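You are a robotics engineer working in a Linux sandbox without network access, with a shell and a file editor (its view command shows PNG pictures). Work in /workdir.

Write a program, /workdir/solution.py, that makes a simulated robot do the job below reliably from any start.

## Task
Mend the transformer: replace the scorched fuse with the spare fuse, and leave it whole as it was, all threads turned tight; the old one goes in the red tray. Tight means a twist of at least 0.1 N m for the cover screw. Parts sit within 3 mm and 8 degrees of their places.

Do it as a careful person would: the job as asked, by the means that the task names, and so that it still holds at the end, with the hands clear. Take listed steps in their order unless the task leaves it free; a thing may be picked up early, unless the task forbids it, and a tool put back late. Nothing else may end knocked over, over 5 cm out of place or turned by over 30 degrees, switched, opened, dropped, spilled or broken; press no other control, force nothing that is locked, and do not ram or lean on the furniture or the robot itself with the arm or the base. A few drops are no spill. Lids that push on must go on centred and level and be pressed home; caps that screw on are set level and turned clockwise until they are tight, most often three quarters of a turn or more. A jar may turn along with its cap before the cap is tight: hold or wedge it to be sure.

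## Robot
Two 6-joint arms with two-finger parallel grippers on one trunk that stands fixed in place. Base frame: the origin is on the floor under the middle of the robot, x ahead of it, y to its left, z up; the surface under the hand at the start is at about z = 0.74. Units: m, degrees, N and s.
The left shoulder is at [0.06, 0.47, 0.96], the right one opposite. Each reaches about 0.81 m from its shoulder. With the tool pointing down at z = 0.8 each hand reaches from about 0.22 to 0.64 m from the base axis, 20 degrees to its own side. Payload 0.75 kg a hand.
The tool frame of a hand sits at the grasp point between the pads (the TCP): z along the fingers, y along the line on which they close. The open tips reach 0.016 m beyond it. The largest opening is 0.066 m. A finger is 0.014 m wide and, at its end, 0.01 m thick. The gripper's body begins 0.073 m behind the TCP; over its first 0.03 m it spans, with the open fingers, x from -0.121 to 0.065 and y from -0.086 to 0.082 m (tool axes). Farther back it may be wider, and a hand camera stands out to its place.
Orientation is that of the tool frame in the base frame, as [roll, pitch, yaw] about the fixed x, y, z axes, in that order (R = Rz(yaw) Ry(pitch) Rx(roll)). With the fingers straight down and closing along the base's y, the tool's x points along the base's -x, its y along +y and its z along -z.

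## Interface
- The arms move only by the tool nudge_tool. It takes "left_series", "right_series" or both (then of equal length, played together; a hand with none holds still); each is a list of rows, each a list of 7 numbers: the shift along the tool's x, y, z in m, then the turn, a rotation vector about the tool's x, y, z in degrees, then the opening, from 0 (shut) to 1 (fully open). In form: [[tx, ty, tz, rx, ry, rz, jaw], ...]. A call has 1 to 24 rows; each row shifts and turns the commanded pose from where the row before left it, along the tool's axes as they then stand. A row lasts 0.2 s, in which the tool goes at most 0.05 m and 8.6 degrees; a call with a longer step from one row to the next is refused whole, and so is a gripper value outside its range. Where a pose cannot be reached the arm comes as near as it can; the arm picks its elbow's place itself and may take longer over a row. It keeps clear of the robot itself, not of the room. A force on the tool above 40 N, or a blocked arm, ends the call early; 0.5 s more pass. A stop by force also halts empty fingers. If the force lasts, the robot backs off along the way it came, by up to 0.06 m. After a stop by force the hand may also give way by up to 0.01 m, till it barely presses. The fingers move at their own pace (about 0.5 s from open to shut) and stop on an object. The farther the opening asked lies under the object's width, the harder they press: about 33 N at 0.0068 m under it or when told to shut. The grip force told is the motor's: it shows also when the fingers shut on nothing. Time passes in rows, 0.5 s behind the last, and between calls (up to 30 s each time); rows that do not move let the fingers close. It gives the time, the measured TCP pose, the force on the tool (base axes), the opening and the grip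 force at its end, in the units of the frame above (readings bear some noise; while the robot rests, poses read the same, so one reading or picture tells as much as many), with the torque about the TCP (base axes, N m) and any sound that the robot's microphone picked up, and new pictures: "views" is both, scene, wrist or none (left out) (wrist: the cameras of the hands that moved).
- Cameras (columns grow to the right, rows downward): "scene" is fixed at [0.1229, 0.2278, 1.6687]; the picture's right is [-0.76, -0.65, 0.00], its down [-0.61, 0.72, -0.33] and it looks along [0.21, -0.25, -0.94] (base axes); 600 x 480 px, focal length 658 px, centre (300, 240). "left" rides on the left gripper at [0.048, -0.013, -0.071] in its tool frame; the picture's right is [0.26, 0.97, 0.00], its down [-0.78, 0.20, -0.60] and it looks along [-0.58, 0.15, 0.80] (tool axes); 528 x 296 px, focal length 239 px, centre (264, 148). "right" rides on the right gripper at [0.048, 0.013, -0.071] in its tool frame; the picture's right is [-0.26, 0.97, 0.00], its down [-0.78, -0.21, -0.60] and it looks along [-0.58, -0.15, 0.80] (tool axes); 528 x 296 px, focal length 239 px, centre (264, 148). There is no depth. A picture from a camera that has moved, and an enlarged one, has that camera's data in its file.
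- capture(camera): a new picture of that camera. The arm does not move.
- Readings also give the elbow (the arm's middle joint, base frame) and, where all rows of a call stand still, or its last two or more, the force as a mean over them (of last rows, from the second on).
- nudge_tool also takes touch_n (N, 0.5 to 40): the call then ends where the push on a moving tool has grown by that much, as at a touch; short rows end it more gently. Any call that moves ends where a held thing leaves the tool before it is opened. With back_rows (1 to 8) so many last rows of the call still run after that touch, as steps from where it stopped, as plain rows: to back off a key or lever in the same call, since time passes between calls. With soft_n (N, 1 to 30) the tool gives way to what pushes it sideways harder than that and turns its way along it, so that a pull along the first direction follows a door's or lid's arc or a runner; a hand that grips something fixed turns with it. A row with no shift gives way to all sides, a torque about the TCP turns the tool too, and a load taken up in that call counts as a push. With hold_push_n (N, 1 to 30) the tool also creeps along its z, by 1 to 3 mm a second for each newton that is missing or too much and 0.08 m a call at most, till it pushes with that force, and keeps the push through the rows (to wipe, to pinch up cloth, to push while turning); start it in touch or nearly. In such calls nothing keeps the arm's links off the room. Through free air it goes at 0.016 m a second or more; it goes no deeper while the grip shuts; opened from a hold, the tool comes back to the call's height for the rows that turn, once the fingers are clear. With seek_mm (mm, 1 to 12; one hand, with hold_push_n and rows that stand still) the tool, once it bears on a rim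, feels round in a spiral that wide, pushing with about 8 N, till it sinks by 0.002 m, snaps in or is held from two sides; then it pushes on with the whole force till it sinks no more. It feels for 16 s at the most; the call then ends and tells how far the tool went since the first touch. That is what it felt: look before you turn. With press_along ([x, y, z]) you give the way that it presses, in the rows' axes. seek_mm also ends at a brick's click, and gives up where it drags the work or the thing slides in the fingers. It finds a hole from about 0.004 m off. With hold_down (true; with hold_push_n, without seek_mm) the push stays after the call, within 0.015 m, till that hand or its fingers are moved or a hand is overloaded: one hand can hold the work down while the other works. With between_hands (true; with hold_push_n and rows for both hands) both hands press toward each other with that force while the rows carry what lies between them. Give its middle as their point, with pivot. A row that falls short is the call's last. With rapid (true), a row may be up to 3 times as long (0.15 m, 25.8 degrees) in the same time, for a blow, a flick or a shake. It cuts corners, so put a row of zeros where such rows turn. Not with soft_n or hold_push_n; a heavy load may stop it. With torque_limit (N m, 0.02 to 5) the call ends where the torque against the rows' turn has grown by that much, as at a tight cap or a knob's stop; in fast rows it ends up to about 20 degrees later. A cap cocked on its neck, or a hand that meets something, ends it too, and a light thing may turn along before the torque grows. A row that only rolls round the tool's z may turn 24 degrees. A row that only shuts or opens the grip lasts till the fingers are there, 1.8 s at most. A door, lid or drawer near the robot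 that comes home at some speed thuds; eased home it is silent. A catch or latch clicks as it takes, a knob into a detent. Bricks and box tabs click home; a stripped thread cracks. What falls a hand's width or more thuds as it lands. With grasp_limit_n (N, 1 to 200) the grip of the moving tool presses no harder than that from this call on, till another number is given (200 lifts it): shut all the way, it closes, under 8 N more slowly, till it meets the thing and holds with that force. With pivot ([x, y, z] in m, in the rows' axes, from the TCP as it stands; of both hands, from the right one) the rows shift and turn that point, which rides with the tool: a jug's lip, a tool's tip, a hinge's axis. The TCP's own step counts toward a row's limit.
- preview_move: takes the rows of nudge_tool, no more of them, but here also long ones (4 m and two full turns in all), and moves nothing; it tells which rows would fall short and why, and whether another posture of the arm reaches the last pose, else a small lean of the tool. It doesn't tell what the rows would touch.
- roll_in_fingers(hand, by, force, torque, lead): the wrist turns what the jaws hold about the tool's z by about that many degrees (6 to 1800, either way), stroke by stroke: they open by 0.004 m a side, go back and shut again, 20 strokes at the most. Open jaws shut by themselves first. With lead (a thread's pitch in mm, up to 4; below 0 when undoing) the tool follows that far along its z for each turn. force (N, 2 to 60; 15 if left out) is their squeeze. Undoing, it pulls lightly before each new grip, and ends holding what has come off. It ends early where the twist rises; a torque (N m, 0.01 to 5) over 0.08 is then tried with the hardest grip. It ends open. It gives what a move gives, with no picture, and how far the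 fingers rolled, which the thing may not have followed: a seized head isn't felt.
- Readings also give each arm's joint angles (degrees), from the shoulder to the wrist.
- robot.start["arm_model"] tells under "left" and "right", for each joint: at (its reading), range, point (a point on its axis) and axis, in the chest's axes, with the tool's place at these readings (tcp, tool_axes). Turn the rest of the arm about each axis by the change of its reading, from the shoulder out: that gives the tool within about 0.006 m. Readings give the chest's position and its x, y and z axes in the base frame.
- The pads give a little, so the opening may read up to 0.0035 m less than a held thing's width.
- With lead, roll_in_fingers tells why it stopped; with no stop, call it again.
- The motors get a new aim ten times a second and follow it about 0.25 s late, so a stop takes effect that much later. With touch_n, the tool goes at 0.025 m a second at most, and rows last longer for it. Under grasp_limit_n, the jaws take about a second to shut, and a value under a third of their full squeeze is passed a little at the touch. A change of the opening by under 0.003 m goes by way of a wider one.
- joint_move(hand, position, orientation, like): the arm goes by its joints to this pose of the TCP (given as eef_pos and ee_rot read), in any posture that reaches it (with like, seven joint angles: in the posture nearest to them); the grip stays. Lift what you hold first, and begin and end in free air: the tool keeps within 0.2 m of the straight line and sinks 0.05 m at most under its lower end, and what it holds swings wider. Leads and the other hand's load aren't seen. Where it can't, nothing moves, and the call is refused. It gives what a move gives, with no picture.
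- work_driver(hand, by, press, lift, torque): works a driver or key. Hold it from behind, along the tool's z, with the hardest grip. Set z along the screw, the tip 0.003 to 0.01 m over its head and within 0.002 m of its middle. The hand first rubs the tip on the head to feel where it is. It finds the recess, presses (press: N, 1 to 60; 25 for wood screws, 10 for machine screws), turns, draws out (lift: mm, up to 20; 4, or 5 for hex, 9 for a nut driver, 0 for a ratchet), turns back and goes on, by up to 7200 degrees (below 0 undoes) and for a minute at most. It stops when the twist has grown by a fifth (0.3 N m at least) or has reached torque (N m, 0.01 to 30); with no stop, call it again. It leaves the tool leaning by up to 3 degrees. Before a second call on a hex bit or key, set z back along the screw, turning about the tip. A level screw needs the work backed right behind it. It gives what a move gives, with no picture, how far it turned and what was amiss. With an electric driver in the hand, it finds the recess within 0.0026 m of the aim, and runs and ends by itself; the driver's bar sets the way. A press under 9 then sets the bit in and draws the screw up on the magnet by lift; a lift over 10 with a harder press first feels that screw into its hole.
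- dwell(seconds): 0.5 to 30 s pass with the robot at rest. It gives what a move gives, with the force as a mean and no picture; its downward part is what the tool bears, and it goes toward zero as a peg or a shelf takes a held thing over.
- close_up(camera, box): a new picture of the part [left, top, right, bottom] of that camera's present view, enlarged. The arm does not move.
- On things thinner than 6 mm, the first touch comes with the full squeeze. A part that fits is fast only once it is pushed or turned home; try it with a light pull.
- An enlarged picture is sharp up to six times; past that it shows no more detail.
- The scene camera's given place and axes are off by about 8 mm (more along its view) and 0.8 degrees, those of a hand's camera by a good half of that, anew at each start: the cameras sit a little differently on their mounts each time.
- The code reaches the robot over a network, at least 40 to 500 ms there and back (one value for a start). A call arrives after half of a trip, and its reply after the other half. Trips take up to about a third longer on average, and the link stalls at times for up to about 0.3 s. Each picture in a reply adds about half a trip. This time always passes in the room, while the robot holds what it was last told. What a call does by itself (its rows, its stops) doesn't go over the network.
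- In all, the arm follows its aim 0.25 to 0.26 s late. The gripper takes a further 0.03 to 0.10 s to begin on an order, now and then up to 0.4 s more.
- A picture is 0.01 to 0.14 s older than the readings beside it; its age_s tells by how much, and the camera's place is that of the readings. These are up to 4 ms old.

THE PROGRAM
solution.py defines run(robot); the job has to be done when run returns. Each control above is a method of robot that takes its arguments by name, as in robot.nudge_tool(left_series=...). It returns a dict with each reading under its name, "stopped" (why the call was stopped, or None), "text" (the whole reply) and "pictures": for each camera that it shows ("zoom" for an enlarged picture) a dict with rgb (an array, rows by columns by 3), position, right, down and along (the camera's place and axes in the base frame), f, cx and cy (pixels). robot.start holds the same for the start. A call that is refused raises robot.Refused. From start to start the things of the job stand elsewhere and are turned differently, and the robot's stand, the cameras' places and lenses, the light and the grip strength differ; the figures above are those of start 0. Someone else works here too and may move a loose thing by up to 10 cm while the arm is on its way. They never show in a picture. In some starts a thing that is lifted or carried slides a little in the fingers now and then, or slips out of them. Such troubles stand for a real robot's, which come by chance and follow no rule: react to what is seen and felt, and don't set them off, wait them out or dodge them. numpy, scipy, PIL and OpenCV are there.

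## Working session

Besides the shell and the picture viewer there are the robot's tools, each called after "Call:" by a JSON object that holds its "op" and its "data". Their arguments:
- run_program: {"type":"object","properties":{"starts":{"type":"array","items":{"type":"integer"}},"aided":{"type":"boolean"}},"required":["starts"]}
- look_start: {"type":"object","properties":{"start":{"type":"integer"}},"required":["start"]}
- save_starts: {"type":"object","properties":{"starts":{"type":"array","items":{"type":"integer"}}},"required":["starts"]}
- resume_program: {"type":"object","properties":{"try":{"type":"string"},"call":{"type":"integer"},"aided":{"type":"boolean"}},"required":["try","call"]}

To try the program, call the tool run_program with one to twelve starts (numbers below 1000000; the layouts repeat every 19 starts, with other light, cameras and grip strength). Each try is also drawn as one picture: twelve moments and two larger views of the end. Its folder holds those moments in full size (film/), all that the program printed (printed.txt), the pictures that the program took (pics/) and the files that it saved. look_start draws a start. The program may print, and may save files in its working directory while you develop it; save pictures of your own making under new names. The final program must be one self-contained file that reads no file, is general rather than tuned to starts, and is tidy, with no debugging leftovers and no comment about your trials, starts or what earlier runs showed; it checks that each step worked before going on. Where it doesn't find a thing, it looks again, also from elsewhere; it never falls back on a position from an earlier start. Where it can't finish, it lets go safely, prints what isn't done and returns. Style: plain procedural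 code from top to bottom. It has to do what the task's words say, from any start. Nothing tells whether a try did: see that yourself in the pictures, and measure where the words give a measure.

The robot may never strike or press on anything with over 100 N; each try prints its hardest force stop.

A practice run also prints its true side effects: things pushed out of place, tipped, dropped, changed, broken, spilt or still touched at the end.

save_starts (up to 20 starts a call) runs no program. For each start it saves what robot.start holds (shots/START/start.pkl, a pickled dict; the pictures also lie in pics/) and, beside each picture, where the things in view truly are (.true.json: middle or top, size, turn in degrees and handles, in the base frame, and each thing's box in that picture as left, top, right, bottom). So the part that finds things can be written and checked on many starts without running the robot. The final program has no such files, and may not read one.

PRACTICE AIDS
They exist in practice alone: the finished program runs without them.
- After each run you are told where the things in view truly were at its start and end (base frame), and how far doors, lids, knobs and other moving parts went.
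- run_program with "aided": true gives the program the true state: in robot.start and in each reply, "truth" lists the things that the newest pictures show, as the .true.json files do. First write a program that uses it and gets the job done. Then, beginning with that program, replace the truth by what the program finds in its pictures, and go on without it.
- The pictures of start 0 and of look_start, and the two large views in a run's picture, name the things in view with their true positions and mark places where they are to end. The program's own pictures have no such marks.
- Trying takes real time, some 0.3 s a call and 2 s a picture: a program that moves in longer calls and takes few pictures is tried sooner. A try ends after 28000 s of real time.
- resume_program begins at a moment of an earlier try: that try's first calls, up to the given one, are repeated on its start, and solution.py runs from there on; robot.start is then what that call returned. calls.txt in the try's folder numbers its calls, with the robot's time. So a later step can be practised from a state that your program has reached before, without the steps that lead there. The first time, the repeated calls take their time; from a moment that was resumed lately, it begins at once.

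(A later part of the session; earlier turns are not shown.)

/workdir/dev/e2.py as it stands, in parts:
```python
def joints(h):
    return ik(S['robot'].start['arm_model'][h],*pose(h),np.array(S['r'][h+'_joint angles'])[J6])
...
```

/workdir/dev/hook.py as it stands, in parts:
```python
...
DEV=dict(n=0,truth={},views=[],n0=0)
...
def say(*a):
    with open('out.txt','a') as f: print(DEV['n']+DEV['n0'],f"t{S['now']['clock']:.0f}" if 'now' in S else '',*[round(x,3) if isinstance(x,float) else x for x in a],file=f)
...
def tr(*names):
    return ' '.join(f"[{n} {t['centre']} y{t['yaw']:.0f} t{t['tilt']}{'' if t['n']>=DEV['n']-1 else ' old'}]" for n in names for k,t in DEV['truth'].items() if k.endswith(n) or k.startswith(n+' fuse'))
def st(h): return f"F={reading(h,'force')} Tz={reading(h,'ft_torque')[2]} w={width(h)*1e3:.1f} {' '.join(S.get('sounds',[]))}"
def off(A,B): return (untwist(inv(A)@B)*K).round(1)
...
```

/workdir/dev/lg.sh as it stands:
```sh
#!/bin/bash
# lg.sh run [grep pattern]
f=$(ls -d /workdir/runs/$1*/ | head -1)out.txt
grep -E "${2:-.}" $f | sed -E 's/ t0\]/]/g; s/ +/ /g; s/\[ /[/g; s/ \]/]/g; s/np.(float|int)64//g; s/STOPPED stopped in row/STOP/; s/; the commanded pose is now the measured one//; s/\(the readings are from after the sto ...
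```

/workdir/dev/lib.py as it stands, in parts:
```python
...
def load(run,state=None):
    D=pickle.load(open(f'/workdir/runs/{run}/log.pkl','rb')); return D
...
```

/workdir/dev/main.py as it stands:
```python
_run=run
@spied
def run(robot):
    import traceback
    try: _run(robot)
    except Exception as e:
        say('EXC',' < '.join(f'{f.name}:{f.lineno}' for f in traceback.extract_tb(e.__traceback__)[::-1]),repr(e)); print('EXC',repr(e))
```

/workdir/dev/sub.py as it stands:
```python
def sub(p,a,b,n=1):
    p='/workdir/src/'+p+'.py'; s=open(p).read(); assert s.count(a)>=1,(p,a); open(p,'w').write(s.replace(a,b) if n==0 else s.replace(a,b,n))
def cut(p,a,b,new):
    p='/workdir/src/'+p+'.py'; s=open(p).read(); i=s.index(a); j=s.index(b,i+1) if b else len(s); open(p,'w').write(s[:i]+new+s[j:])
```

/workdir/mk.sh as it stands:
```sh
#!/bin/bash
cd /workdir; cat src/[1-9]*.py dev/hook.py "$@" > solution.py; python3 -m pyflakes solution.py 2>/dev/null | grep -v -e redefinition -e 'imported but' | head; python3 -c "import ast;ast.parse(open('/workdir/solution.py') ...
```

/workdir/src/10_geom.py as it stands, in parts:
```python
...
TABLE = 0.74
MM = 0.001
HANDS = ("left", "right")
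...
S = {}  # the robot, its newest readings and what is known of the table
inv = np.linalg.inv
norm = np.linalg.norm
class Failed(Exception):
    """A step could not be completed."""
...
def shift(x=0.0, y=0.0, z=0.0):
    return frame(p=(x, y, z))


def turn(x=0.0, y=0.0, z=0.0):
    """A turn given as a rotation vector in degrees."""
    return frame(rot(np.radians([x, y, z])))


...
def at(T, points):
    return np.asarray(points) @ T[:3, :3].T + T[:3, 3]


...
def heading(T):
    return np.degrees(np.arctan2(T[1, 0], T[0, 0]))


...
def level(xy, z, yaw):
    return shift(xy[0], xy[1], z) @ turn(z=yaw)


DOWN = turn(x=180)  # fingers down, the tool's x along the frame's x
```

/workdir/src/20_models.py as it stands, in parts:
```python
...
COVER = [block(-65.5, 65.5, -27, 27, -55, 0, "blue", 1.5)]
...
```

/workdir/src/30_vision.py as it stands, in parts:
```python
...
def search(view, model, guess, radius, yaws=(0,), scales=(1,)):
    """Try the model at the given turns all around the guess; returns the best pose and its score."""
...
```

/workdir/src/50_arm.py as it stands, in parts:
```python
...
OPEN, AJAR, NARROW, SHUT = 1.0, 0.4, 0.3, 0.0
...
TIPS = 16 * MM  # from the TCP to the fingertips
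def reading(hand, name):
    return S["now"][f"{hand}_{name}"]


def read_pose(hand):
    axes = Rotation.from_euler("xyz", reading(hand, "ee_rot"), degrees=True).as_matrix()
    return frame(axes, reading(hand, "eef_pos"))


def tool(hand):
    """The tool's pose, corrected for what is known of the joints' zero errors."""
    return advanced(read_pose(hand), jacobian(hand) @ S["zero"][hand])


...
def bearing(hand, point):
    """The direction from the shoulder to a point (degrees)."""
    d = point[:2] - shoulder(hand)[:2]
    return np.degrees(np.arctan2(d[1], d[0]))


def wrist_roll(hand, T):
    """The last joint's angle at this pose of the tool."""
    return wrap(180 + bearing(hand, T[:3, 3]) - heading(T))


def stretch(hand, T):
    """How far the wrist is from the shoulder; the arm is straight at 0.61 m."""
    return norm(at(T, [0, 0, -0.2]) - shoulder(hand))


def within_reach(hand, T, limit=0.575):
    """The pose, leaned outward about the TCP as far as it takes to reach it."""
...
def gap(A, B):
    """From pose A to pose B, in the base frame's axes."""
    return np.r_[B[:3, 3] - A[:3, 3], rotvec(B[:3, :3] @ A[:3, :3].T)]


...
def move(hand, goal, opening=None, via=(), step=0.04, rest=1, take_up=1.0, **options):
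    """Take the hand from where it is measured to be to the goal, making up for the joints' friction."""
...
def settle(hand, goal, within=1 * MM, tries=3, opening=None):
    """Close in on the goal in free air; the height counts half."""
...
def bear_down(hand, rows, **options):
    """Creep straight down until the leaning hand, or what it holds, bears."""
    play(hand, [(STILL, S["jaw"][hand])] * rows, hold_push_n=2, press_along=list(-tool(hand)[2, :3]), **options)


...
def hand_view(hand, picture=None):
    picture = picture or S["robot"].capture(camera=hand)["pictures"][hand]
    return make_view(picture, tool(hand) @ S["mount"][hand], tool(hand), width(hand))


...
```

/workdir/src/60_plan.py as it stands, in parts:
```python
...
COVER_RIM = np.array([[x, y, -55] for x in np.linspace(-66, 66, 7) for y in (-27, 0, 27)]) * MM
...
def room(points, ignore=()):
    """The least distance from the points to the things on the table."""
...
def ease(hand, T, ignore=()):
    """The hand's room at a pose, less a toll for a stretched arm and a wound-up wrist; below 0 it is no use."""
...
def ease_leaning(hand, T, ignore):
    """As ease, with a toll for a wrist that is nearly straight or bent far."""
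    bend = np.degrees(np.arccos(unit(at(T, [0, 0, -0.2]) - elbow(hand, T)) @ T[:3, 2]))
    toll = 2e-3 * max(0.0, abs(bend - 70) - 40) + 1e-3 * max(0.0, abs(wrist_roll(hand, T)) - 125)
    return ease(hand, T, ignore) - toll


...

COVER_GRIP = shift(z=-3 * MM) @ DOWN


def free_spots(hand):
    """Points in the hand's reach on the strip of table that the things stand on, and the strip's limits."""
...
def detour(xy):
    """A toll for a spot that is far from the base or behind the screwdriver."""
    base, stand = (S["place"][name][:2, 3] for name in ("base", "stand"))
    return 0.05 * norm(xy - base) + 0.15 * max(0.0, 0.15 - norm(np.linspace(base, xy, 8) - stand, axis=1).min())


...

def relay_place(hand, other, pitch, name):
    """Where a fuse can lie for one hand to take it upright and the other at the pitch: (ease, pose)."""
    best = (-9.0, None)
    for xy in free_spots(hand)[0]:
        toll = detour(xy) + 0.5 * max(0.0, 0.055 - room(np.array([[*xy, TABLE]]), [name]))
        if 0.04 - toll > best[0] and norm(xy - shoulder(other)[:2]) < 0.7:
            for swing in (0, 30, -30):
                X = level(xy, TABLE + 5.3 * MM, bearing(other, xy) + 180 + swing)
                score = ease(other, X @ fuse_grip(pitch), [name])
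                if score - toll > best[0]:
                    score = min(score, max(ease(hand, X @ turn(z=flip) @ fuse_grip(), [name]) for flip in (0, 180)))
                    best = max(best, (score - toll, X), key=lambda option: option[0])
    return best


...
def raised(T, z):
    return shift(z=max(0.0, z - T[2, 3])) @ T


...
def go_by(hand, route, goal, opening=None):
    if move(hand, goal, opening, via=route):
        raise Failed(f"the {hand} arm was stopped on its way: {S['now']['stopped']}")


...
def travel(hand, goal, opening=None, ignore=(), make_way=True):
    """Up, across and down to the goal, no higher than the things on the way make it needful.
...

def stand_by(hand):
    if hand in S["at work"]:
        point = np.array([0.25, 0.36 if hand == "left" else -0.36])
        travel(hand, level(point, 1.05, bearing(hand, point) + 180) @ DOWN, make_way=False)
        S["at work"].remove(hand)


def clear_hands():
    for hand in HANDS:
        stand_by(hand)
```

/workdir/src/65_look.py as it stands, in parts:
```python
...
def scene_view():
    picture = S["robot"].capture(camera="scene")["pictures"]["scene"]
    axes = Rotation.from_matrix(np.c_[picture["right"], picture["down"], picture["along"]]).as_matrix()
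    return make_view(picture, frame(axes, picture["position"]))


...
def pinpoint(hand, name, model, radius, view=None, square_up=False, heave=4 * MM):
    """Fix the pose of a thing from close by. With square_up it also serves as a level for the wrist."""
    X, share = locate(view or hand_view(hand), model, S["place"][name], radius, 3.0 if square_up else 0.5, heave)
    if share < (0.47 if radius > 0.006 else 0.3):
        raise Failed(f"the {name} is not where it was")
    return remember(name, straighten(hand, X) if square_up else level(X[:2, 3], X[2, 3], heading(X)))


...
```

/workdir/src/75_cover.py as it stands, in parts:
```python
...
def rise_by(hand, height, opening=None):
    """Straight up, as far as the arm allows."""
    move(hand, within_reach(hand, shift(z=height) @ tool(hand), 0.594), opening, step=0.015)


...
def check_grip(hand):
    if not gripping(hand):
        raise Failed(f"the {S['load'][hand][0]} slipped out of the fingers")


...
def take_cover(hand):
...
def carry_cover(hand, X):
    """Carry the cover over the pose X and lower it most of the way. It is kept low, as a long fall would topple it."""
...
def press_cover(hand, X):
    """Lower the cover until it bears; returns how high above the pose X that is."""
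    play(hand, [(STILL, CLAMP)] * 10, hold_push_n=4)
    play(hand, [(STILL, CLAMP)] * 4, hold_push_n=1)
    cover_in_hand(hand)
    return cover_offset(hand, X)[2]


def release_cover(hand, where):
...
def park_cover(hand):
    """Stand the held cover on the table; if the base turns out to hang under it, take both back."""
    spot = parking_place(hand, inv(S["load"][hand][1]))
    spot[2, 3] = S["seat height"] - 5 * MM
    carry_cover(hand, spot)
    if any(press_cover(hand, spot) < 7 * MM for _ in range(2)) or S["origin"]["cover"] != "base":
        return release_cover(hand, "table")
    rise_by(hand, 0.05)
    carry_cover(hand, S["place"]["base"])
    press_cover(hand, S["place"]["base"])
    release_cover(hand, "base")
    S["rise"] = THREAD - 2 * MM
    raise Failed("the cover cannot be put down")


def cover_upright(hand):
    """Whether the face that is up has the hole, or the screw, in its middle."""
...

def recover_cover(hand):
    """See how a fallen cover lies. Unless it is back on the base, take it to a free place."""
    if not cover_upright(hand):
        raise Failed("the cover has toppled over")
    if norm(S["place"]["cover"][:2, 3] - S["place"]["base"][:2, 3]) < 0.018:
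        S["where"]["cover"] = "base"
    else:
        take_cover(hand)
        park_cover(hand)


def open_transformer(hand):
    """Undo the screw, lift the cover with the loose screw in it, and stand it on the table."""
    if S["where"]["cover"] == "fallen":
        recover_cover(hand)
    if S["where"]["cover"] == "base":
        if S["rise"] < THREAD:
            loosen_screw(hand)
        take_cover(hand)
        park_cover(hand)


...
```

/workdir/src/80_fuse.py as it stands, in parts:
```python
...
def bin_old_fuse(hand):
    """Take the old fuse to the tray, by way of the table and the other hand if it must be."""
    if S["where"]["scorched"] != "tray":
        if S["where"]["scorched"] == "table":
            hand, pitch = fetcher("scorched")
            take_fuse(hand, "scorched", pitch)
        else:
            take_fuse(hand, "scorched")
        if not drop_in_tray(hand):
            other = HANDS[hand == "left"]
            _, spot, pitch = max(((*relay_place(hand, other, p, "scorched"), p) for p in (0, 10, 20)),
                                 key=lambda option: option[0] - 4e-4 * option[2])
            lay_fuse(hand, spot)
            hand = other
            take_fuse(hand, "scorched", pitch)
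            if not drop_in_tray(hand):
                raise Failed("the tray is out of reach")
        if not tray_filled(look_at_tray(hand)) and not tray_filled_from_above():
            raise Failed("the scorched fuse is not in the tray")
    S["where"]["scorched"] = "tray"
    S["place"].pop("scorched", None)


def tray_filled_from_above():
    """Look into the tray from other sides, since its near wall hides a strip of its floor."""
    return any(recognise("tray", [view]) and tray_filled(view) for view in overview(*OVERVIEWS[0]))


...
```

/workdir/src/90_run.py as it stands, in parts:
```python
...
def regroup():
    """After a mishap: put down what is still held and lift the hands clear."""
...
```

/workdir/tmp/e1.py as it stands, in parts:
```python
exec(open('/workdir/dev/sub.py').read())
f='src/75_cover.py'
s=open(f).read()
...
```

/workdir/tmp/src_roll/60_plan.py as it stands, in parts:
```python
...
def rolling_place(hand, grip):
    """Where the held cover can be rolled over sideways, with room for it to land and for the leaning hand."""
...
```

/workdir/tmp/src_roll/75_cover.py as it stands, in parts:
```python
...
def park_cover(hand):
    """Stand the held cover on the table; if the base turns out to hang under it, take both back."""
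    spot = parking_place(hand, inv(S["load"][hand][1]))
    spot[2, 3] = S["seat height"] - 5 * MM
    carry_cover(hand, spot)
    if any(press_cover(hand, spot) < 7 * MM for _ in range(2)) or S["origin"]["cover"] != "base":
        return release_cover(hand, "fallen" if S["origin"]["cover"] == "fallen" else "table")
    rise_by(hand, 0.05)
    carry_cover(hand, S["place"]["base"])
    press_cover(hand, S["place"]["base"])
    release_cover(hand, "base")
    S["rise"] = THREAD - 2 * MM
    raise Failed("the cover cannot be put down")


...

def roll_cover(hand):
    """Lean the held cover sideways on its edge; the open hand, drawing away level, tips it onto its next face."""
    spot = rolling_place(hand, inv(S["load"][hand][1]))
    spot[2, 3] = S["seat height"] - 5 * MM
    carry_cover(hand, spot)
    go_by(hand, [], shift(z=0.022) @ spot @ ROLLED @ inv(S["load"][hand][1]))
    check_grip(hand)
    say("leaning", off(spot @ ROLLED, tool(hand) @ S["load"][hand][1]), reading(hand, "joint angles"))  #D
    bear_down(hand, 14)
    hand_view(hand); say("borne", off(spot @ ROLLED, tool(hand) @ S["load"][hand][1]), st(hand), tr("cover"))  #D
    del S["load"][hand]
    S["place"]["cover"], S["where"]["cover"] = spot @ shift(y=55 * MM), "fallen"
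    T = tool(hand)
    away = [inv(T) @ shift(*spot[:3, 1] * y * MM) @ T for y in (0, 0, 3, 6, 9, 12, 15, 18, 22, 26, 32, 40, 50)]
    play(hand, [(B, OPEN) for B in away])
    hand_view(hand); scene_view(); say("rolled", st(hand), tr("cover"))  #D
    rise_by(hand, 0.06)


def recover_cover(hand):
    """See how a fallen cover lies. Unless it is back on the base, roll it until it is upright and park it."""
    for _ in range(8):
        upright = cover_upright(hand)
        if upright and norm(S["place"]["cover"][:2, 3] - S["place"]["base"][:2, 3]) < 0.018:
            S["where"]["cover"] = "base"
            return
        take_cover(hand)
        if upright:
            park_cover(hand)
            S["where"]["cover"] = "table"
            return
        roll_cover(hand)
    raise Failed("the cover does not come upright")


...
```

Call:
{"op": "save_starts", "data": {"starts": [154]}}

```text
shots/154: start.pkl, pics/000_scene.true.json, pics/000_right.true.json, pics/000_left.true.json
```

```bash
cd /workdir && python3 - <<'E'
import pickle,numpy as np,glob
np.set_printoptions(precision=3,suppress=True,linewidth=200)
s=pickle.load(open('shots/154/start.pkl','rb'))
for h in ('left','right'): print(h,s[h+'_joint angles'],s[h+'_eef_pos'],s[h+'_ee_rot'],s[h+'_elbow'])
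print(s['arm_model']['left']['range'])
rows=[]
for f in glob.glob('shots/*/start.pkl'):
    s=pickle.load(open(f,'rb'))
    for h in ('left','right'): rows.append((s[h+'_joint angles'][3],f.split('/')[1],h,s[h+'_eef_pos'],s[h+'_joint angles']))
rows.sort(); print(len(rows))
for r in rows[:8]: print(r)
E
dev/lg.sh 063_start154 'SHORT' 200 | awk '{print $3,$4,$6,$9,$10,$11}' | sort | uniq -c; dev/lg.sh 063_start154 '.' 250 | sed -n '/^191 /,/^200 /p'; grep -l "SHORT" runs/05[2-9]*/out.txt runs/06*/out.txt | wc -l
```

```text
left [59.2, 59.6, 0.0, 11.5, 0.1, 110.1, 58.9] [0.3508, -0.0187, 0.9583] [179.1, -0.6, 179.7] [0.2093, 0.2243, 1.0621]
right [30.0, -13.9, 0.0, 107.9, -0.1, 86.7, 29.9] [0.305, -0.329, 1.0446] [-179.6, -0.6, -179.9] [0.0495, -0.478, 1.2661]
[[-175.0, 175.0], [-104.0, 70.0], [0.0, 0.0], [2.0, 178.0], [-175.0, 175.0], [-105.0, 126.0], [-175.0, 175.0]]
40
(11.5, '154', 'left', [0.3508, -0.0187, 0.9583], [59.2, 59.6, 0.0, 11.5, 0.1, 110.1, 58.9])
(31.8, '12', 'left', [0.2842, -0.0411, 0.96], [66.3, 49.0, 0.0, 31.8, 0.1, 100.2, 65.9])
(38.4, '2', 'left', [0.3514, 0.0031, 0.9594], [58.0, 45.6, 0.0, 38.4, 0.0, 97.2, 57.7])
(38.7, '18', 'left', [0.3518, 0.0036, 0.9605], [58.0, 45.3, 0.0, 38.7, 0.0, 97.0, 57.6])
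(41.3, '6', 'left', [0.2858, -0.0273, 0.96], [65.6, 44.0, 0.0, 41.3, 0.0, 95.9, 65.1])
(42.4, '13', 'left', [0.286, -0.0254, 0.9603], [65.4, 43.3, 0.0, 42.4, 0.2, 95.4, 65.1])
(46.0, '10', 'left', [0.2864, -0.019, 0.9607], [65.1, 41.3, 0.0, 46.0, 0.2, 93.7, 64.8])
(55.4, '11', 'left', [0.2822, 0.0591, 1.0665], [61.6, 23.8, 0.0, 55.4, 0.0, 101.8, 61.2])
     30 SHORT left 1 joint 5 at
191 t293 recognise tray [(0.6)] [.35 -.02 .76]
191 t293 release .04 .0
191 t293 travel right [.35 -.02 .81] z .815 room .025
193 t296 over tray [-2.7 .7 -.1 .1 -.3 .1] F=[2.3, 3.2, 3.9] Tz=-.04 w=8.5 
195 t300 travel right [.34 -.03 .93] z .824 room .025
196 t301 STOP 5 (right hand): the force on the tool passed its limit at 40 N 
196 t301 TROUBLE bin_old_fuse the right arm was stopped on its way: stopped in row 5 (right hand): the force on the tool passed its limit at 40 N  [cover [.284, -.357, .767] y-160] [base [.299, -.195, .768] y-85] [screw [.284, -.358, .791] y57] [spar
198 t304 travel right [.31 -.02 .86] z .857 room .025
200 t307 recognise scorched [(0.22), (0.16), (0.14), (0.05), (0.0), (0.0)] [.41 -.01 .75]
11
```

```bash
cd /workdir && cat > dev/g14.py <<'E'
_play=play
def play(hand,path,**o):
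    T0=read_pose(hand); r=_play(hand,path,**o)
    say('PLAY',hand,len(path),'aim',(T0@path[-1][0])[:3,3],(T0@path[-1][0])[:3,2],'got',read_pose(hand)[:3,3],read_pose(hand)[:3,2],reading(hand,'joint angles'),S['now']['text'].split('\n')[0][:260] if len(DEV.setdefault('k',[]))<8 else '')
    DEV['k'].append(1)
    return r
def _t(_):
    for hand in HANDS:
        move(hand, within_reach(hand, raised(tool(hand), 1.05)))
    print(S['now']['text'][:600])
    clear_hands()
STEPS=[(_t,'t')]
E
./mk.sh dev/g14.py dev/main.py
```

```text
(no output)
```

Call:
{"op": "run_program", "data": {"starts": [154], "aided": true}}

```text
start 154: the program ran to its end; ended at 16 s after 11 calls; force stops 3, the hardest at 40 N; side effects: none; picture: runs/065_start154/film.png
truly, at the start (base frame, m): transformer base middle [0.3, -0.183, 0.768], turned -86.0 degrees; blue transformer cover middle [0.299, -0.169, 0.772], turned -86.0 degrees; spare fuse middle [0.225, 0.092, 0.764], turned -90.0 degrees; cover screw middle [0.299, -0.169, 0.796], turned -86.0 degrees; red tray top [0.357, -0.023, 0.744], turned -18.0 degrees; red tray middle [0.357, -0.023, 0.752], turned -18.0 degrees; orange screwdriver middle [0.432, -0.26, 0.85], turned -77.0 degrees; wooden fuse rest middle [0.225, 0.074, 0.751], turned -90.0 degrees; wooden tool stand middle [0.431, -0.255, 0.773], turned -71.0 degrees; transformer leaflet middle [0.662, -0.046, 0.873], turned -88.0 degrees
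truly, at the end (base frame, m): transformer base middle [0.3, -0.183, 0.768], turned -86.0 degrees; blue transformer cover middle [0.299, -0.169, 0.772], turned -86.0 degrees; spare fuse middle [0.225, 0.092, 0.764], turned -90.0 degrees; cover screw middle [0.299, -0.169, 0.796], turned -86.0 degrees; red tray top [0.357, -0.023, 0.744], turned -18.0 degrees; orange screwdriver middle [0.432, -0.26, 0.85], turned -77.0 degrees; red tray middle [0.357, -0.023, 0.752], turned -18.0 degrees; transformer leaflet middle [0.662, -0.046, 0.873], turned -88.0 degrees; wooden fuse rest middle [0.225, 0.074, 0.751], turned -90.0 degrees; wooden tool stand middle [0.431, -0.255, 0.773], turned -71.0 degrees
clock: 2.8
left_eef_pos: [0.3551, -0.0268, 1.0389]
left_ee_rot: [-170.1, 5.8, -179.9]
left_force: [6.4, -10.7, 2.8]
left_ft_torque: [0.23, 0.08, 0.04]
left_gripper_width: 0.0663
left_grasp_force: 0.1
left_joint angles: [59.2, 55.9, 0.0, 2.7, 0.2, 109.9, 58.9]
left_elbow: [0.2031, 0.2263, 1.079]
right_eef_pos: [0.304, -0.3293, 1.0482]
right_ee_rot: [-179.4, -0.9, -179.9]
right_force: [0.4, -0.7, -6.0]
right_ft_torque: [0.22, -0.21, 0.0]
right_gripper_width: 0.066
right_grasp_force: 0.1
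right_joint angles: [30.0, -13.9, 0.0, 107.2, -0.1, 87.7, 29.9]
right_elbow: [0.0495, -0.478, 1.2661]
right jo
_t: the left arm was stopped on its way: stopped in row 12 (left hand): the force on the tool passed its limit at 40 N (the readings are from after the stop); the commanded pose is now the measured one
clock: 12.9
left_eef_pos: [0.4264, 0.1047, 1.0257]
left_ee_rot: [179.9, -8.7, 157.7]
left_force: [-2.8, 1.8, -2.5]
left_mean force: [-2.41, 2.52, -3.53]
left_ft_torque: [0.19, 0.12, -0.01]
left_gripper_width: 0.0663
left_grasp_force: 0.0
left_joint angles: [43.7, 55.0, 0.0, 7.3, 3.8, 125.9, 23.3]
left_elbow: [0.2629, 0.275, 1.0833]
right_eef_pos: [0.3032, -0.3297, 1.0925]
right_ee_rot: [-179.4, -0.8, -179.9]
right_force: [1.1, 1.0, 0.5]
right_mean force: [0.47, 0.36, 0.16]
right_ft_torque: [0.1, -0.08, 0.0]
right_gripper_width: 0.066
right_grasp_force: 0.1
right_joint angles: [30.0, -13.9, 0.0
```

```bash
cd /workdir && dev/lg.sh 065_start154 'PLAY|SHORT|STOP' 240 | head -14
```

```text
1 t2 PLAY left 5 aim [.35 -.02 1.06] [.18 -.3 -.94] got [.35 -.03 1.04] [.1 -.17 -.98] [59.2, 56.0, .0, 2.7, .2, 109.9, 58.9] clock: 1.6
2 t3 PLAY right 3 aim [.3 -.33 1.05] [-. -. -1.] got [.3 -.33 1.05] [-.02 -.01 -1.] [30.0, -13.9, .0, 107.2, -.1, 87.7, 29.9] clock: 2.8
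3 t6 STOP 12 (left hand): the force on the tool passed its limit at 40 N 
3 t6 PLAY left 13 aim [.25 .36 1.04] [-.01 .02 -1.] got [.42 .1 1.04] [-.11 .04 -.99] [44.0, 53.8, .0, 6.1, 3.5, 126.2, 23.8] clock: 5.7
4 t7 PLAY left 2 aim [.42 .1 1.04] [-.11 .04 -.99] got [.43 .1 1.03] [-.12 .05 -.99] [43.9, 53.5, .0, 8.4, 3.4, 124.8, 23.6] clock: 6.7
5 t8 STOP 4 (left hand): the force on the tool passed its limit at 40 N 
5 t8 PLAY left 5 aim [.43 .1 1.07] [.01 -.08 -1.] got [.43 .1 1.03] [-.13 .05 -.99] [43.7, 55.1, .0, 6.3, 3.7, 126.1, 23.5] clock: 7.9
6 t9 PLAY right 2 aim [.3 -.33 1.05] [-.01 -.01 -1.] got [.3 -.33 1.05] [-.01 -.01 -1.] [30.0, -13.9, .0, 107.1, -.1, 87.8, 29.9] clock: 8.9
7 t10 PLAY right 5 aim [.3 -.33 1.09] [-.01 -.01 -1.] got [.3 -.33 1.09] [-.02 -.01 -1.] [30.0, -13.9, .0, 98.8, -.1, 96.2, 29.9] clock: 10.4
8 t12 STOP 3 (left hand): the force on the tool passed its limit at 40 N 
8 t12 PLAY left 3 aim [.43 .11 1.05] [.04 -.12 -.99] got [.43 .1 1.03] [-.14 .06 -.99] [43.7, 55.0, .0, 7.2, 3.8, 125.9, 23.3] clock: 11.9
9 t13 PLAY right 2 aim [.3 -.33 1.09] [-.01 -.01 -1.] got [.3 -.33 1.09] [-.01 -.01 -1.] [30.0, -13.9, .0, 98.8, -.1, 96.2, 29.9] 
10 t14 SHORT left row 1 (row 1: joint 5 at its end (1 is at the shoulder); short by .0 m and 7.0 degrees) [43.7, 55.0, .0, 7.3, 3.8, 125.8, 23.3] [.4264, .1047, 1.0258]
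10 t14 PLAY left 11 aim [.25 .36 1.04] [-.02 .02 -1.] got [.43 .1 1.03] [-.14 .06 -.99] [43.7, 55.0, .0, 7.3, 3.8, 125.8, 23.3] 
```

```bash
cd /workdir && sed -n 216,232p src/80_fuse.py; grep -n "def tray_filled_from_above" -A8 src/*; python3 - <<'E'
import sys,re; sys.path.insert(0,'dev')
from sub import *
sub('60_plan','''def stand_by(hand):
    if hand in S["at work"]:
        point = np.array([0.25, 0.36 if hand == "left" else -0.36])
        travel(hand, level(point, 1.05, bearing(hand, point) + 180) @ DOWN, make_way=False)
        S["at work"].remove(hand)
''','''def waiting_pose(hand):
    point = np.array([0.25, 0.36 if hand == "left" else -0.36])
    return level(point, 1.05, bearing(hand, point) + 180) @ DOWN


def fold_arm(hand):
    """An arm that is about straight does not follow its tool's steps: take it to its waiting place by its joints."""
    T = waiting_pose(hand)
    angles = Rotation.from_matrix(T[:3, :3]).as_euler("xyz", degrees=True)
    S["now"] = S["robot"].joint_move(hand=hand, position=T[:3, 3].tolist(), orientation=angles.tolist(),
                                     like=[30, -20, 0, 110, 0, 90, 0])
    say("folded", hand, reading(hand, "joint angles"), off(T, tool(hand)), S["now"]["stopped"])  #D


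def stand_by(hand):
    if hand in S["at work"]:
        travel(hand, waiting_pose(hand), make_way=False)
        if norm(gap(tool(hand), waiting_pose(hand))[:3]) > 0.05:
            fold_arm(hand)
        S["at work"].remove(hand)
''')
sub('90_run','''    for hand in HANDS:
        move(hand, within_reach(hand, raised(tool(hand), 1.05)))
''','''    for hand in HANDS:
        if stretch(hand, tool(hand)) > 0.59:
            fold_arm(hand)
        move(hand, within_reach(hand, raised(tool(hand), 1.05)))
''')
sub('60_plan','''def relay_place(''','''def tipping(hand, X):
    """The tool's poses in which two fingertips, side by side, tip the cover at X over its far edge: (ease, poses)."""
    tips = [X @ shift(0, 27 * MM, -55 * MM) @ turn(x=-a) @ shift(0, -54 * MM, 42 * MM) @ turn(x=a) @ shift(y=-5 * MM)
            for a in range(0, 66, 8)]
    tips = [tips[0] @ shift(0, -12 * MM, -8 * MM), tips[0] @ shift(y=-5 * MM), *tips]
    ways = [[T @ turn(x=15) @ turn(z=yaw) @ DOWN @ shift(-4 * MM, 0, -TIPS) for T in tips] for yaw in (90, -90)]
    return max(((min(ease(hand, T, ["cover"]) for T in (way[0], way[-1])), way) for way in ways), key=lambda w: w[0])


def tipping_room(hand, X, near, far):
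    """How much room there is to tip the cover over at X, on the strip of table between near and far."""
    swept = np.r_[at(X, COVER_RIM), at(X @ shift(y=0.06), COVER_RIM)]
    inside = min(swept[:, 0].min() - near + 0.02, far + 0.03 - swept[:, 0].max(), 0.53 - abs(swept[:, 1]).max())
    space = min(inside, room(swept, ["cover"]))
    return min(space, tipping(hand, X)[0]) if space > 0 else space


def tipping_place(hand, grip):
    """Where to put the held cover so that it can be tipped over."""
    spots, near, far = free_spots(hand)
    options = [level(xy, TABLE + 55 * MM, yaw) for xy in spots[::3] for yaw in range(0, 360, 20)]
    return max(options, key=lambda X: min(tipping_room(hand, X, near, far), ease(hand, X @ grip, ["cover"]))
               - detour(X[:2, 3]))


def relay_place(''')
s=open('src/75_cover.py').read()
a=s.index('def recover_cover'); b=s.index('def open_transformer')
s=s[:a]+'''def tip_cover(hand):
    """Tip the cover over onto its next face, always the same way round; where there is no room, move it first."""
    limits = free_spots(hand)[1:]
    if tipping_room(hand, S["place"]["cover"], *limits) < 0.008:
        take_cover(hand)
        spot = tipping_place(hand, inv(S["load"][hand][1]))
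        spot[2, 3] = S["seat height"] - 5 * MM
        say("tipping place", spot[:3, 3], heading(spot), tipping_room(hand, spot, *limits))  #D
        carry_cover(hand, spot)
        press_cover(hand, spot)
        release_cover(hand, "fallen")
    if tipping_room(hand, S["place"]["cover"], *limits) < 0:
        raise Failed("there is no room to tip the cover over")
    way = tipping(hand, S["place"]["cover"])[1]
    travel(hand, shift(z=0.05) @ way[0], 0.6)
    pinpoint(hand, "cover", COVER, 0.012)
    way = tipping(hand, S["place"]["cover"])[1]
    settle(hand, way[0], 2 * MM)
    move(hand, way[1], step=0.005)
    hand_view(hand); say("behind", off(way[1], tool(hand)), tr("cover"))  #D
    S["place"]["cover"] = S["place"]["cover"] @ shift(y=55 * MM)
    move(hand, way[-1], via=way[2:-1], step=0.005)
    hand_view(hand); say("tipped", off(way[-1], tool(hand)), st(hand), tr("cover"))  #D
    rise_by(hand, 0.04)


def recover_cover(hand):
    """See how a fallen cover lies and stand it upright. Unless it is back on the base, take it to a free place."""
    for _ in range(6):
        if not cover_upright(hand):
            tip_cover(hand)
        elif norm(S["place"]["cover"][:2, 3] - S["place"]["base"][:2, 3]) < 0.018:
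            S["where"]["cover"] = "base"
            return
        else:
            take_cover(hand)
            return park_cover(hand)
    raise Failed("the cover does not come upright")


'''+s[b:]
open('src/75_cover.py','w').write(s)
E
cat > dev/g15.py <<'E'
def _topple(hand):
    S['where']['cover']='fallen'; cover_upright(hand); tip_cover(hand); hand_view(hand); scene_view(); say('DROP',tr('cover','screw'))
def _rec(hand): open_transformer(hand); say('RECOVERED',tr('cover','screw'))
STEPS=STEPS[:2]+[(_topple,'drops'),(_rec,'rec')]
def attempt(step):
    for count in range(2):
        try:
            if count: regroup()
            step(S.get("hand")); return True
        except (Failed, S["robot"].Refused) as trouble:
            say("TROUBLE", step.__name__, trouble, tr("cover","screw"))
    return False
E
./mk.sh dev/g15.py dev/main.py
```

```text
def tray_filled_from_above():
    """Look into the tray from other sides, since its near wall hides a strip of its floor."""
    return any(recognise("tray", [view]) and tray_filled(view) for view in overview(*OVERVIEWS[0]))


def ease_at_fuse(hand, name, pitch):
    grip = best_grip(hand, name, fuse_grip(pitch), ["rest"])
    return ease(hand, S["place"][name] @ grip, [name, "rest"])


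def fetcher(name):
    """The hand and the pitch with which a fuse is easiest to pick up."""
    return max(((hand, pitch) for hand in HANDS for pitch in PITCHES),
               key=lambda way: ease_at_fuse(way[0], name, way[1]) - 6e-4 * way[1])

src/80_fuse.py:218:def tray_filled_from_above():
src/80_fuse.py-219-    """Look into the tray from other sides, since its near wall hides a strip of its floor."""
src/80_fuse.py-220-    return any(recognise("tray", [view]) and tray_filled(view) for view in overview(*OVERVIEWS[0]))
src/80_fuse.py-221-
src/80_fuse.py-222-
src/80_fuse.py-223-def ease_at_fuse(hand, name, pitch):
src/80_fuse.py-224-    grip = best_grip(hand, name, fuse_grip(pitch), ["rest"])
src/80_fuse.py-225-    return ease(hand, S["place"][name] @ grip, [name, "rest"])
src/80_fuse.py-226-
```

```bash
cd /workdir && python3 - <<'E'
import sys,re; sys.path.insert(0,'dev')
from sub import *
sub('80_fuse','''    if S["where"]["scorched"] != "tray":
        if S["where"]["scorched"] == "table":''','''    if S["where"]["scorched"] != "tray" and not fallen_in_tray():
        if S["where"]["scorched"] == "table":''')
sub('80_fuse','''def ease_at_fuse(''','''def fallen_in_tray():
    """Whether the old fuse, last known to be let go or lost near the tray, is in it."""
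    if S["where"]["scorched"] != "table":
        return False
    return norm(S["place"]["scorched"][:2, 3] - S["place"]["tray"][:2, 3]) < 0.09 and tray_filled_from_above()


def ease_at_fuse(''')
E
./mk.sh dev/g15.py dev/main.py
```

```text
(no output)
```

Call:
{"op": "run_program", "data": {"starts": [154,25,30,36], "aided": true}}

```text
start 154: the program ran to its end; ended at 389 s after 242 calls; force stops 0; side effects: none; picture: runs/066_start154/film.png
truly, at the start (base frame, m): transformer base middle [0.3, -0.183, 0.768], turned -86.0 degrees; blue transformer cover middle [0.299, -0.169, 0.772], turned -86.0 degrees; spare fuse middle [0.225, 0.092, 0.764], turned -90.0 degrees; cover screw middle [0.299, -0.169, 0.796], turned -86.0 degrees; red tray top [0.357, -0.023, 0.744], turned -18.0 degrees; red tray middle [0.357, -0.023, 0.752], turned -18.0 degrees; orange screwdriver middle [0.432, -0.26, 0.85], turned -77.0 degrees; wooden fuse rest middle [0.225, 0.074, 0.751], turned -90.0 degrees; wooden tool stand middle [0.431, -0.255, 0.773], turned -71.0 degrees; transformer leaflet middle [0.662, -0.046, 0.873], turned -88.0 degrees
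truly, at the end (base frame, m): transformer base middle [0.301, -0.185, 0.768], turned -86.0 degrees; blue transformer cover middle [0.286, -0.325, 0.767], turned 163.0 degrees; spare fuse middle [0.225, 0.092, 0.764], turned -90.0 degrees; cover screw middle [0.286, -0.325, 0.791], turned 21.0 degrees; scorched fuse middle [0.302, -0.208, 0.772], turned -86.0 degrees; red tray top [0.357, -0.023, 0.744], turned -18.0 degrees; orange screwdriver middle [0.432, -0.26, 0.85], turned -77.0 degrees; wooden tool stand middle [0.431, -0.255, 0.773], turned -71.0 degrees; wooden fuse rest middle [0.225, 0.074, 0.751], turned -90.0 degrees
truly, parts that move: brown mailer right inner wall turns from 90 (shut) to 0 (open) degrees: 0 at the start, 0 to 0 on the way, 0 at the end

start 25: the program ran to its end; ended at 1114 s after 596 calls; force stops 2, the hardest at 40 N; side effects: none; picture: runs/066_start25/film.png
truly, at the start (base frame, m): transformer base middle [0.356, -0.281, 0.768], turned -75.0 degrees; blue transformer cover middle [0.353, -0.268, 0.772], turned -75.0 degrees; spare fuse middle [0.402, 0.047, 0.764], turned -105.0 degrees; cover screw middle [0.353, -0.268, 0.796], turned -75.0 degrees; red tray top [0.451, -0.096, 0.744], turned -19.0 degrees; wooden fuse rest middle [0.398, 0.03, 0.751], turned -105.0 degrees; orange screwdriver middle [0.506, -0.328, 0.85], turned -71.0 degrees; red tray middle [0.451, -0.096, 0.752], turned -19.0 degrees; wooden tool stand middle [0.504, -0.323, 0.773], turned -65.0 degrees
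truly, at the end (base frame, m): 
truly, parts that move: brown mailer right inner wall turns from 90 (shut) to 0 (open) degrees: 0 at the start, 0 to 0 on the way, 0 at the end; brown mailer right wall top turns from 90 (shut) to 0 (open) degrees: 0 at the start, 0 to 0 on the way, 0 at the end; brown mailer right front ear turns from 90 (shut) to 0 (open) degrees: -0 at the start, -0 to -0 on the way, -0 at the end
Not done: rec

start 30: the program ran to its end; ended at 456 s after 218 calls; force stops 0; side effects: none; picture: runs/066_start30/film.png
truly, at the start (base frame, m): transformer base middle [0.451, -0.101, 0.768], turned -116.0 degrees; blue transformer cover middle [0.457, -0.089, 0.772], turned -116.0 degrees; spare fuse middle [0.34, 0.084, 0.764], turned -98.0 degrees; cover screw middle [0.457, -0.089, 0.796], turned -116.0 degrees; red tray top [0.321, -0.056, 0.744], turned 91.0 degrees; orange screwdriver middle [0.464, -0.275, 0.85], turned -129.0 degrees; wooden tool stand middle [0.467, -0.271, 0.773], turned -123.0 degrees; wooden fuse rest middle [0.339, 0.066, 0.751], turned -98.0 degrees; red tray middle [0.321, -0.056, 0.752], turned 91.0 degrees; transformer leaflet middle [0.695, -0.025, 0.873], turned -73.0 degrees
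truly, at the end (base frame, m): transformer base middle [0.45, -0.102, 0.768], turned -117.0 degrees; blue transformer cover middle [0.313, -0.237, 0.767], turned 82.0 degrees; spare fuse middle [0.34, 0.084, 0.764], turned -98.0 degrees; cover screw middle [0.313, -0.237, 0.791], turned -172.0 degrees; scorched fuse middle [0.44, -0.122, 0.772], turned -117.0 degrees; red tray top [0.321, -0.056, 0.744], turned 91.0 degrees; orange screwdriver middle [0.464, -0.275, 0.85], turned -129.0 degrees; wooden tool stand middle [0.467, -0.271, 0.773], turned -123.0 degrees; wooden fuse rest middle [0.339, 0.066, 0.751], turned -98.0 degrees; red tray middle [0.321, -0.056, 0.752], turned 91.0 degrees

start 36: the program ran to its end; ended at 407 s after 232 calls; force stops 0; side effects: none; picture: runs/066_start36/film.png
truly, at the start (base frame, m): transformer base middle [0.27, -0.075, 0.768], turned -117.0 degrees; blue transformer cover middle [0.276, -0.062, 0.772], turned -117.0 degrees; spare fuse middle [0.239, 0.098, 0.764], turned -83.0 degrees; cover screw middle [0.276, -0.062, 0.796], turned -117.0 degrees; red tray top [0.338, 0.14, 0.744], turned -108.0 degrees; orange screwdriver middle [0.281, -0.327, 0.85], turned -64.0 degrees; wooden fuse rest middle [0.242, 0.081, 0.751], turned -83.0 degrees; red tray middle [0.338, 0.14, 0.752], turned -108.0 degrees; wooden tool stand middle [0.279, -0.323, 0.773], turned -58.0 degrees; transformer leaflet middle [0.619, -0.046, 0.873], turned -75.0 degrees
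truly, at the end (base frame, m): transformer base middle [0.264, -0.079, 0.768], turned -117.0 degrees; blue transformer cover middle [0.367, -0.123, 0.767], turned -109.0 degrees; spare fuse middle [0.239, 0.098, 0.764], turned -83.0 degrees; cover screw middle [0.367, -0.122, 0.791], turned -6.0 degrees; scorched fuse middle [0.253, -0.099, 0.772], turned -117.0 degrees; red tray top [0.338, 0.14, 0.744], turned -108.0 degrees; orange screwdriver middle [0.281, -0.327, 0.85], turned -64.0 degrees; wooden tool stand middle [0.279, -0.323, 0.773], turned -58.0 degrees; red tray middle [0.338, 0.14, 0.752], turned -108.0 degrees; wooden fuse rest middle [0.242, 0.081, 0.751], turned -83.0 degrees; cream cord switch middle [0.42, 0.6, 0.748], turned -20.0 degrees
```

```bash
cd /workdir && for s in 154 30 36 25; do echo == $s; dev/lg.sh 066_start$s 'DROP|upright|tipp|behind|TROUBLE|STOP|RECOV|folded|EXC' 150 | head -14; done
```

```text
== 154
1 t3 folded left [30.4, -25.8, .0, 117.5, -.1, 89.1, .4] [-.8 -1.2 2.5 -.1 .7 -.1] None
172 t283 upright .742 .0 [cover [.29, -.352, .767] y-129] [screw [.289, -.353, .791] y88]
186 t295 tipping place [.3 -.38 .79] .0 .038
202 t334 behind [-.2 -1.5 -3.7 .8 .2 .1] [cover [.306, -.385, .767] y178]
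204 t338 tipped [3.3 7.8 4.2 -2.3 .3 .3] F=[-6.4, -2.8, 3.3] Tz=0.13 w=40.1 [cover [.305, -.368, .767] y178]
207 t340 DROP [cover [.305, -.368, .767] y178] [screw [.305, -.368, .791] y36]
213 t352 upright .739 .0 [cover [.305, -.368, .767] y178] [screw [.305, -.368, .791] y36]
239 t384 RECOVERED [cover [.286, -.325, .767] y163] [screw [.286, -.325, .791] y21]
== 30
145 t303 upright .583 .0 [cover [.313, -.236, .767] y-102] [screw [.314, -.236, .791] y3]
159 t320 tipping place [.32 -.23 .79] -100.0 .019
178 t384 behind [.2 -2.6 -2. .4 .1 -.2] [cover [.314, -.233, .767] y84]
180 t390 tipped [-.6 1.4 3.3 -.2 .1 -.] F=[-3.5, -4.2, 2.7] Tz=-.07 w=39.9 [cover [.326, -.234, .767] y83]
183 t392 DROP [cover [.326, -.234, .767] y83] [screw [.325, -.234, .791] y-172]
189 t406 upright .726 .0 [cover [.326, -.234, .767] y83] [screw [.325, -.234, .791] y-172]
215 t447 RECOVERED [cover [.313, -.237, .767] y82] [screw [.313, -.237, .791] y-172]
== 36
160 t289 upright .768 .0 [cover [.357, -.124, .767] y-118] [screw [.358, -.123, .791] y-15]
174 t304 tipping place [.34 -.17 .79] 160.0 .018
193 t348 behind [-.9 .9 -.1 .1 -.3 .1] [cover [.348, -.17, .767] y-18]
195 t352 tipped [-.6 -.6 -1.8 -.3 -.2 .1] F=[7.6, 8.5, -3.0] Tz=-.08 w=40.2 [cover [.345, -.179, .767] y-19]
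198 t354 DROP [cover [.345, -.179, .767] y-19] [screw [.345, -.179, .791] y84]
203 t362 upright .773 .0 [cover [.345, -.179, .767] y-19] [screw [.345, -.179, .791] y84]
229 t401 RECOVERED [cover [.367, -.123, .767] y-109] [screw [.367, -.122, .791] y-6]
== 25
1 t3 folded left [30.5, -25.6, .0, 117.4, -.1, 89.2, .4] [-1.1 -1.1 2.8 -.1 1. -.1] None
43 t88 STOP 1 (right hand): the force on the tool passed its limit at 40 N 
109 t208 STOP 1 (right hand): the force on the tool passed its limit at 40 N 
165 t312 STOP 9 (right hand): the held thing left the tool
226 t415 upright .663 .0 [cover [.335, -.45, .767] y-89] [screw [.335, -.45, .791] y26]
239 t431 tipping place [.35 -.44 .8] -80.0 .02
258 t482 behind [-1.7 -.2 -2.1 .2 -.6 -.3] [cover [.355, -.432, .77] y103 t2]
260 t488 tipped [3.8 -1.6 1.9 .3 .9 .5] F=[-5.6, -1.8, 1.3] Tz=-.07 w=40.0 [cover [.417, -.429, .767] y125 t90]
263 t490 DROP [cover [.417, -.429, .767] y125 t90] [screw [.444, -.409, .748] y7 t180]
268 t499 upright .0 .0 [cover [.417, -.429, .767] y125 t90] [screw [.444, -.409, .748] y7 t180]
283 t519 tipping place [.35 -.44 .8] -80.0 .02
301 t559 behind [-2.3 -1. -1.5 .3 -.7 -.1] [cover [.35, -.436, .77] y102 t90]
303 t564 tipped [4.4 -.7 2. .1 1. -.1] F=[-6.7, -1.6, .5] Tz=0.02 w=39.9 [cover [.416, -.42, .771] y103 t177]
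309 t574 upright .0 .111 [cover [.416, -.42, .771] y103 t177] [screw [.447, -.408, .748] y5 t179]
```

```bash
cd /workdir && python3 - <<'E'
import sys,re; sys.path.insert(0,'dev')
from sub import *
def cut(f,name):
    p=f'src/{f}.py'; s=open(p).read()
    s2=re.sub(r'def %s\(.*?\n\n\n(?=def )'%name,'',s,count=1,flags=re.S); assert s2!=s; open(p,'w').write(s2)
def get(f,name):
    return re.search(r'def %s\(.*?\n\n\n(?=def )'%name,open(f'tmp/src_roll/{f}.py').read(),flags=re.S).group(0)
for n in ('tipping','tipping_room','tipping_place'): cut('60_plan',n)
cut('75_cover','tip_cover')
sub('60_plan','def relay_place(',get('60_plan','rolling_place')+'def relay_place(')
sub('60_plan','''COVER_GRIP = shift(z=-3 * MM) @ DOWN
''','''COVER_GRIP = shift(z=-3 * MM) @ DOWN
ROLLED = shift(0, 27 * MM, -55 * MM) @ turn(x=-42) @ shift(0, -27 * MM, 55 * MM)  # the cover, leaned on its edge
''')
sub('60_plan','''1e-3 * max(0.0, abs(wrist_roll(hand, T)) - 125)''','''1e-3 * max(0.0, abs(wrist_roll(hand, T)) - 110)''')
sub('75_cover','def recover_cover(','''def roll_cover(hand):
    """Lean the cover sideways on its edge; the open hand, drawing away level, tips it onto its next face."""
    take_cover(hand)
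    spot = rolling_place(hand, inv(S["load"][hand][1]))
    spot[2, 3] = S["seat height"] - 5 * MM
    carry_cover(hand, spot)
    leaned = spot @ ROLLED @ inv(S["load"][hand][1])
    go_by(hand, [], shift(z=0.02) @ leaned)
    move(hand, shift(z=4 * MM) @ leaned, step=0.005, touch_n=20)
    say("leaning", gap(leaned, tool(hand)) * K, reading(hand, "joint angles"), S["now"]["text"].count("body"), tr("cover"))  #D
    bear_down(hand, 5)
    check_grip(hand)
    hand_view(hand); say("borne", gap(leaned, tool(hand)) * K, st(hand), tr("cover"))  #D
    del S["load"][hand]
    S["place"]["cover"], S["where"]["cover"] = spot @ shift(y=55 * MM), "fallen"
    T = tool(hand)
    play(hand, [(inv(T) @ shift(*spot[:3, 1] * max(y, 0) * MM) @ T, OPEN) for y in range(-8, 61, 4)])
    hand_view(hand); say("rolled", gap(T, tool(hand)) * K, tr("cover"))  #D
    rise_by(hand, 0.06)


def recover_cover(''')
sub('75_cover','''            tip_cover(hand)
''','''            roll_cover(hand)
''')
sub('75_cover','''release_cover(hand, "table")''','''release_cover(hand, "fallen" if S["origin"]["cover"] == "fallen" else "table")''')
sub('75_cover','''            take_cover(hand)
            return park_cover(hand)
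''','''            S["where"]["cover"] = "table"
            take_cover(hand)
            return park_cover(hand)
''')
E
sed -i 's/tip_cover/roll_cover/' dev/g15.py; ./mk.sh dev/g15.py dev/main.py
```

```text
(no output)
```

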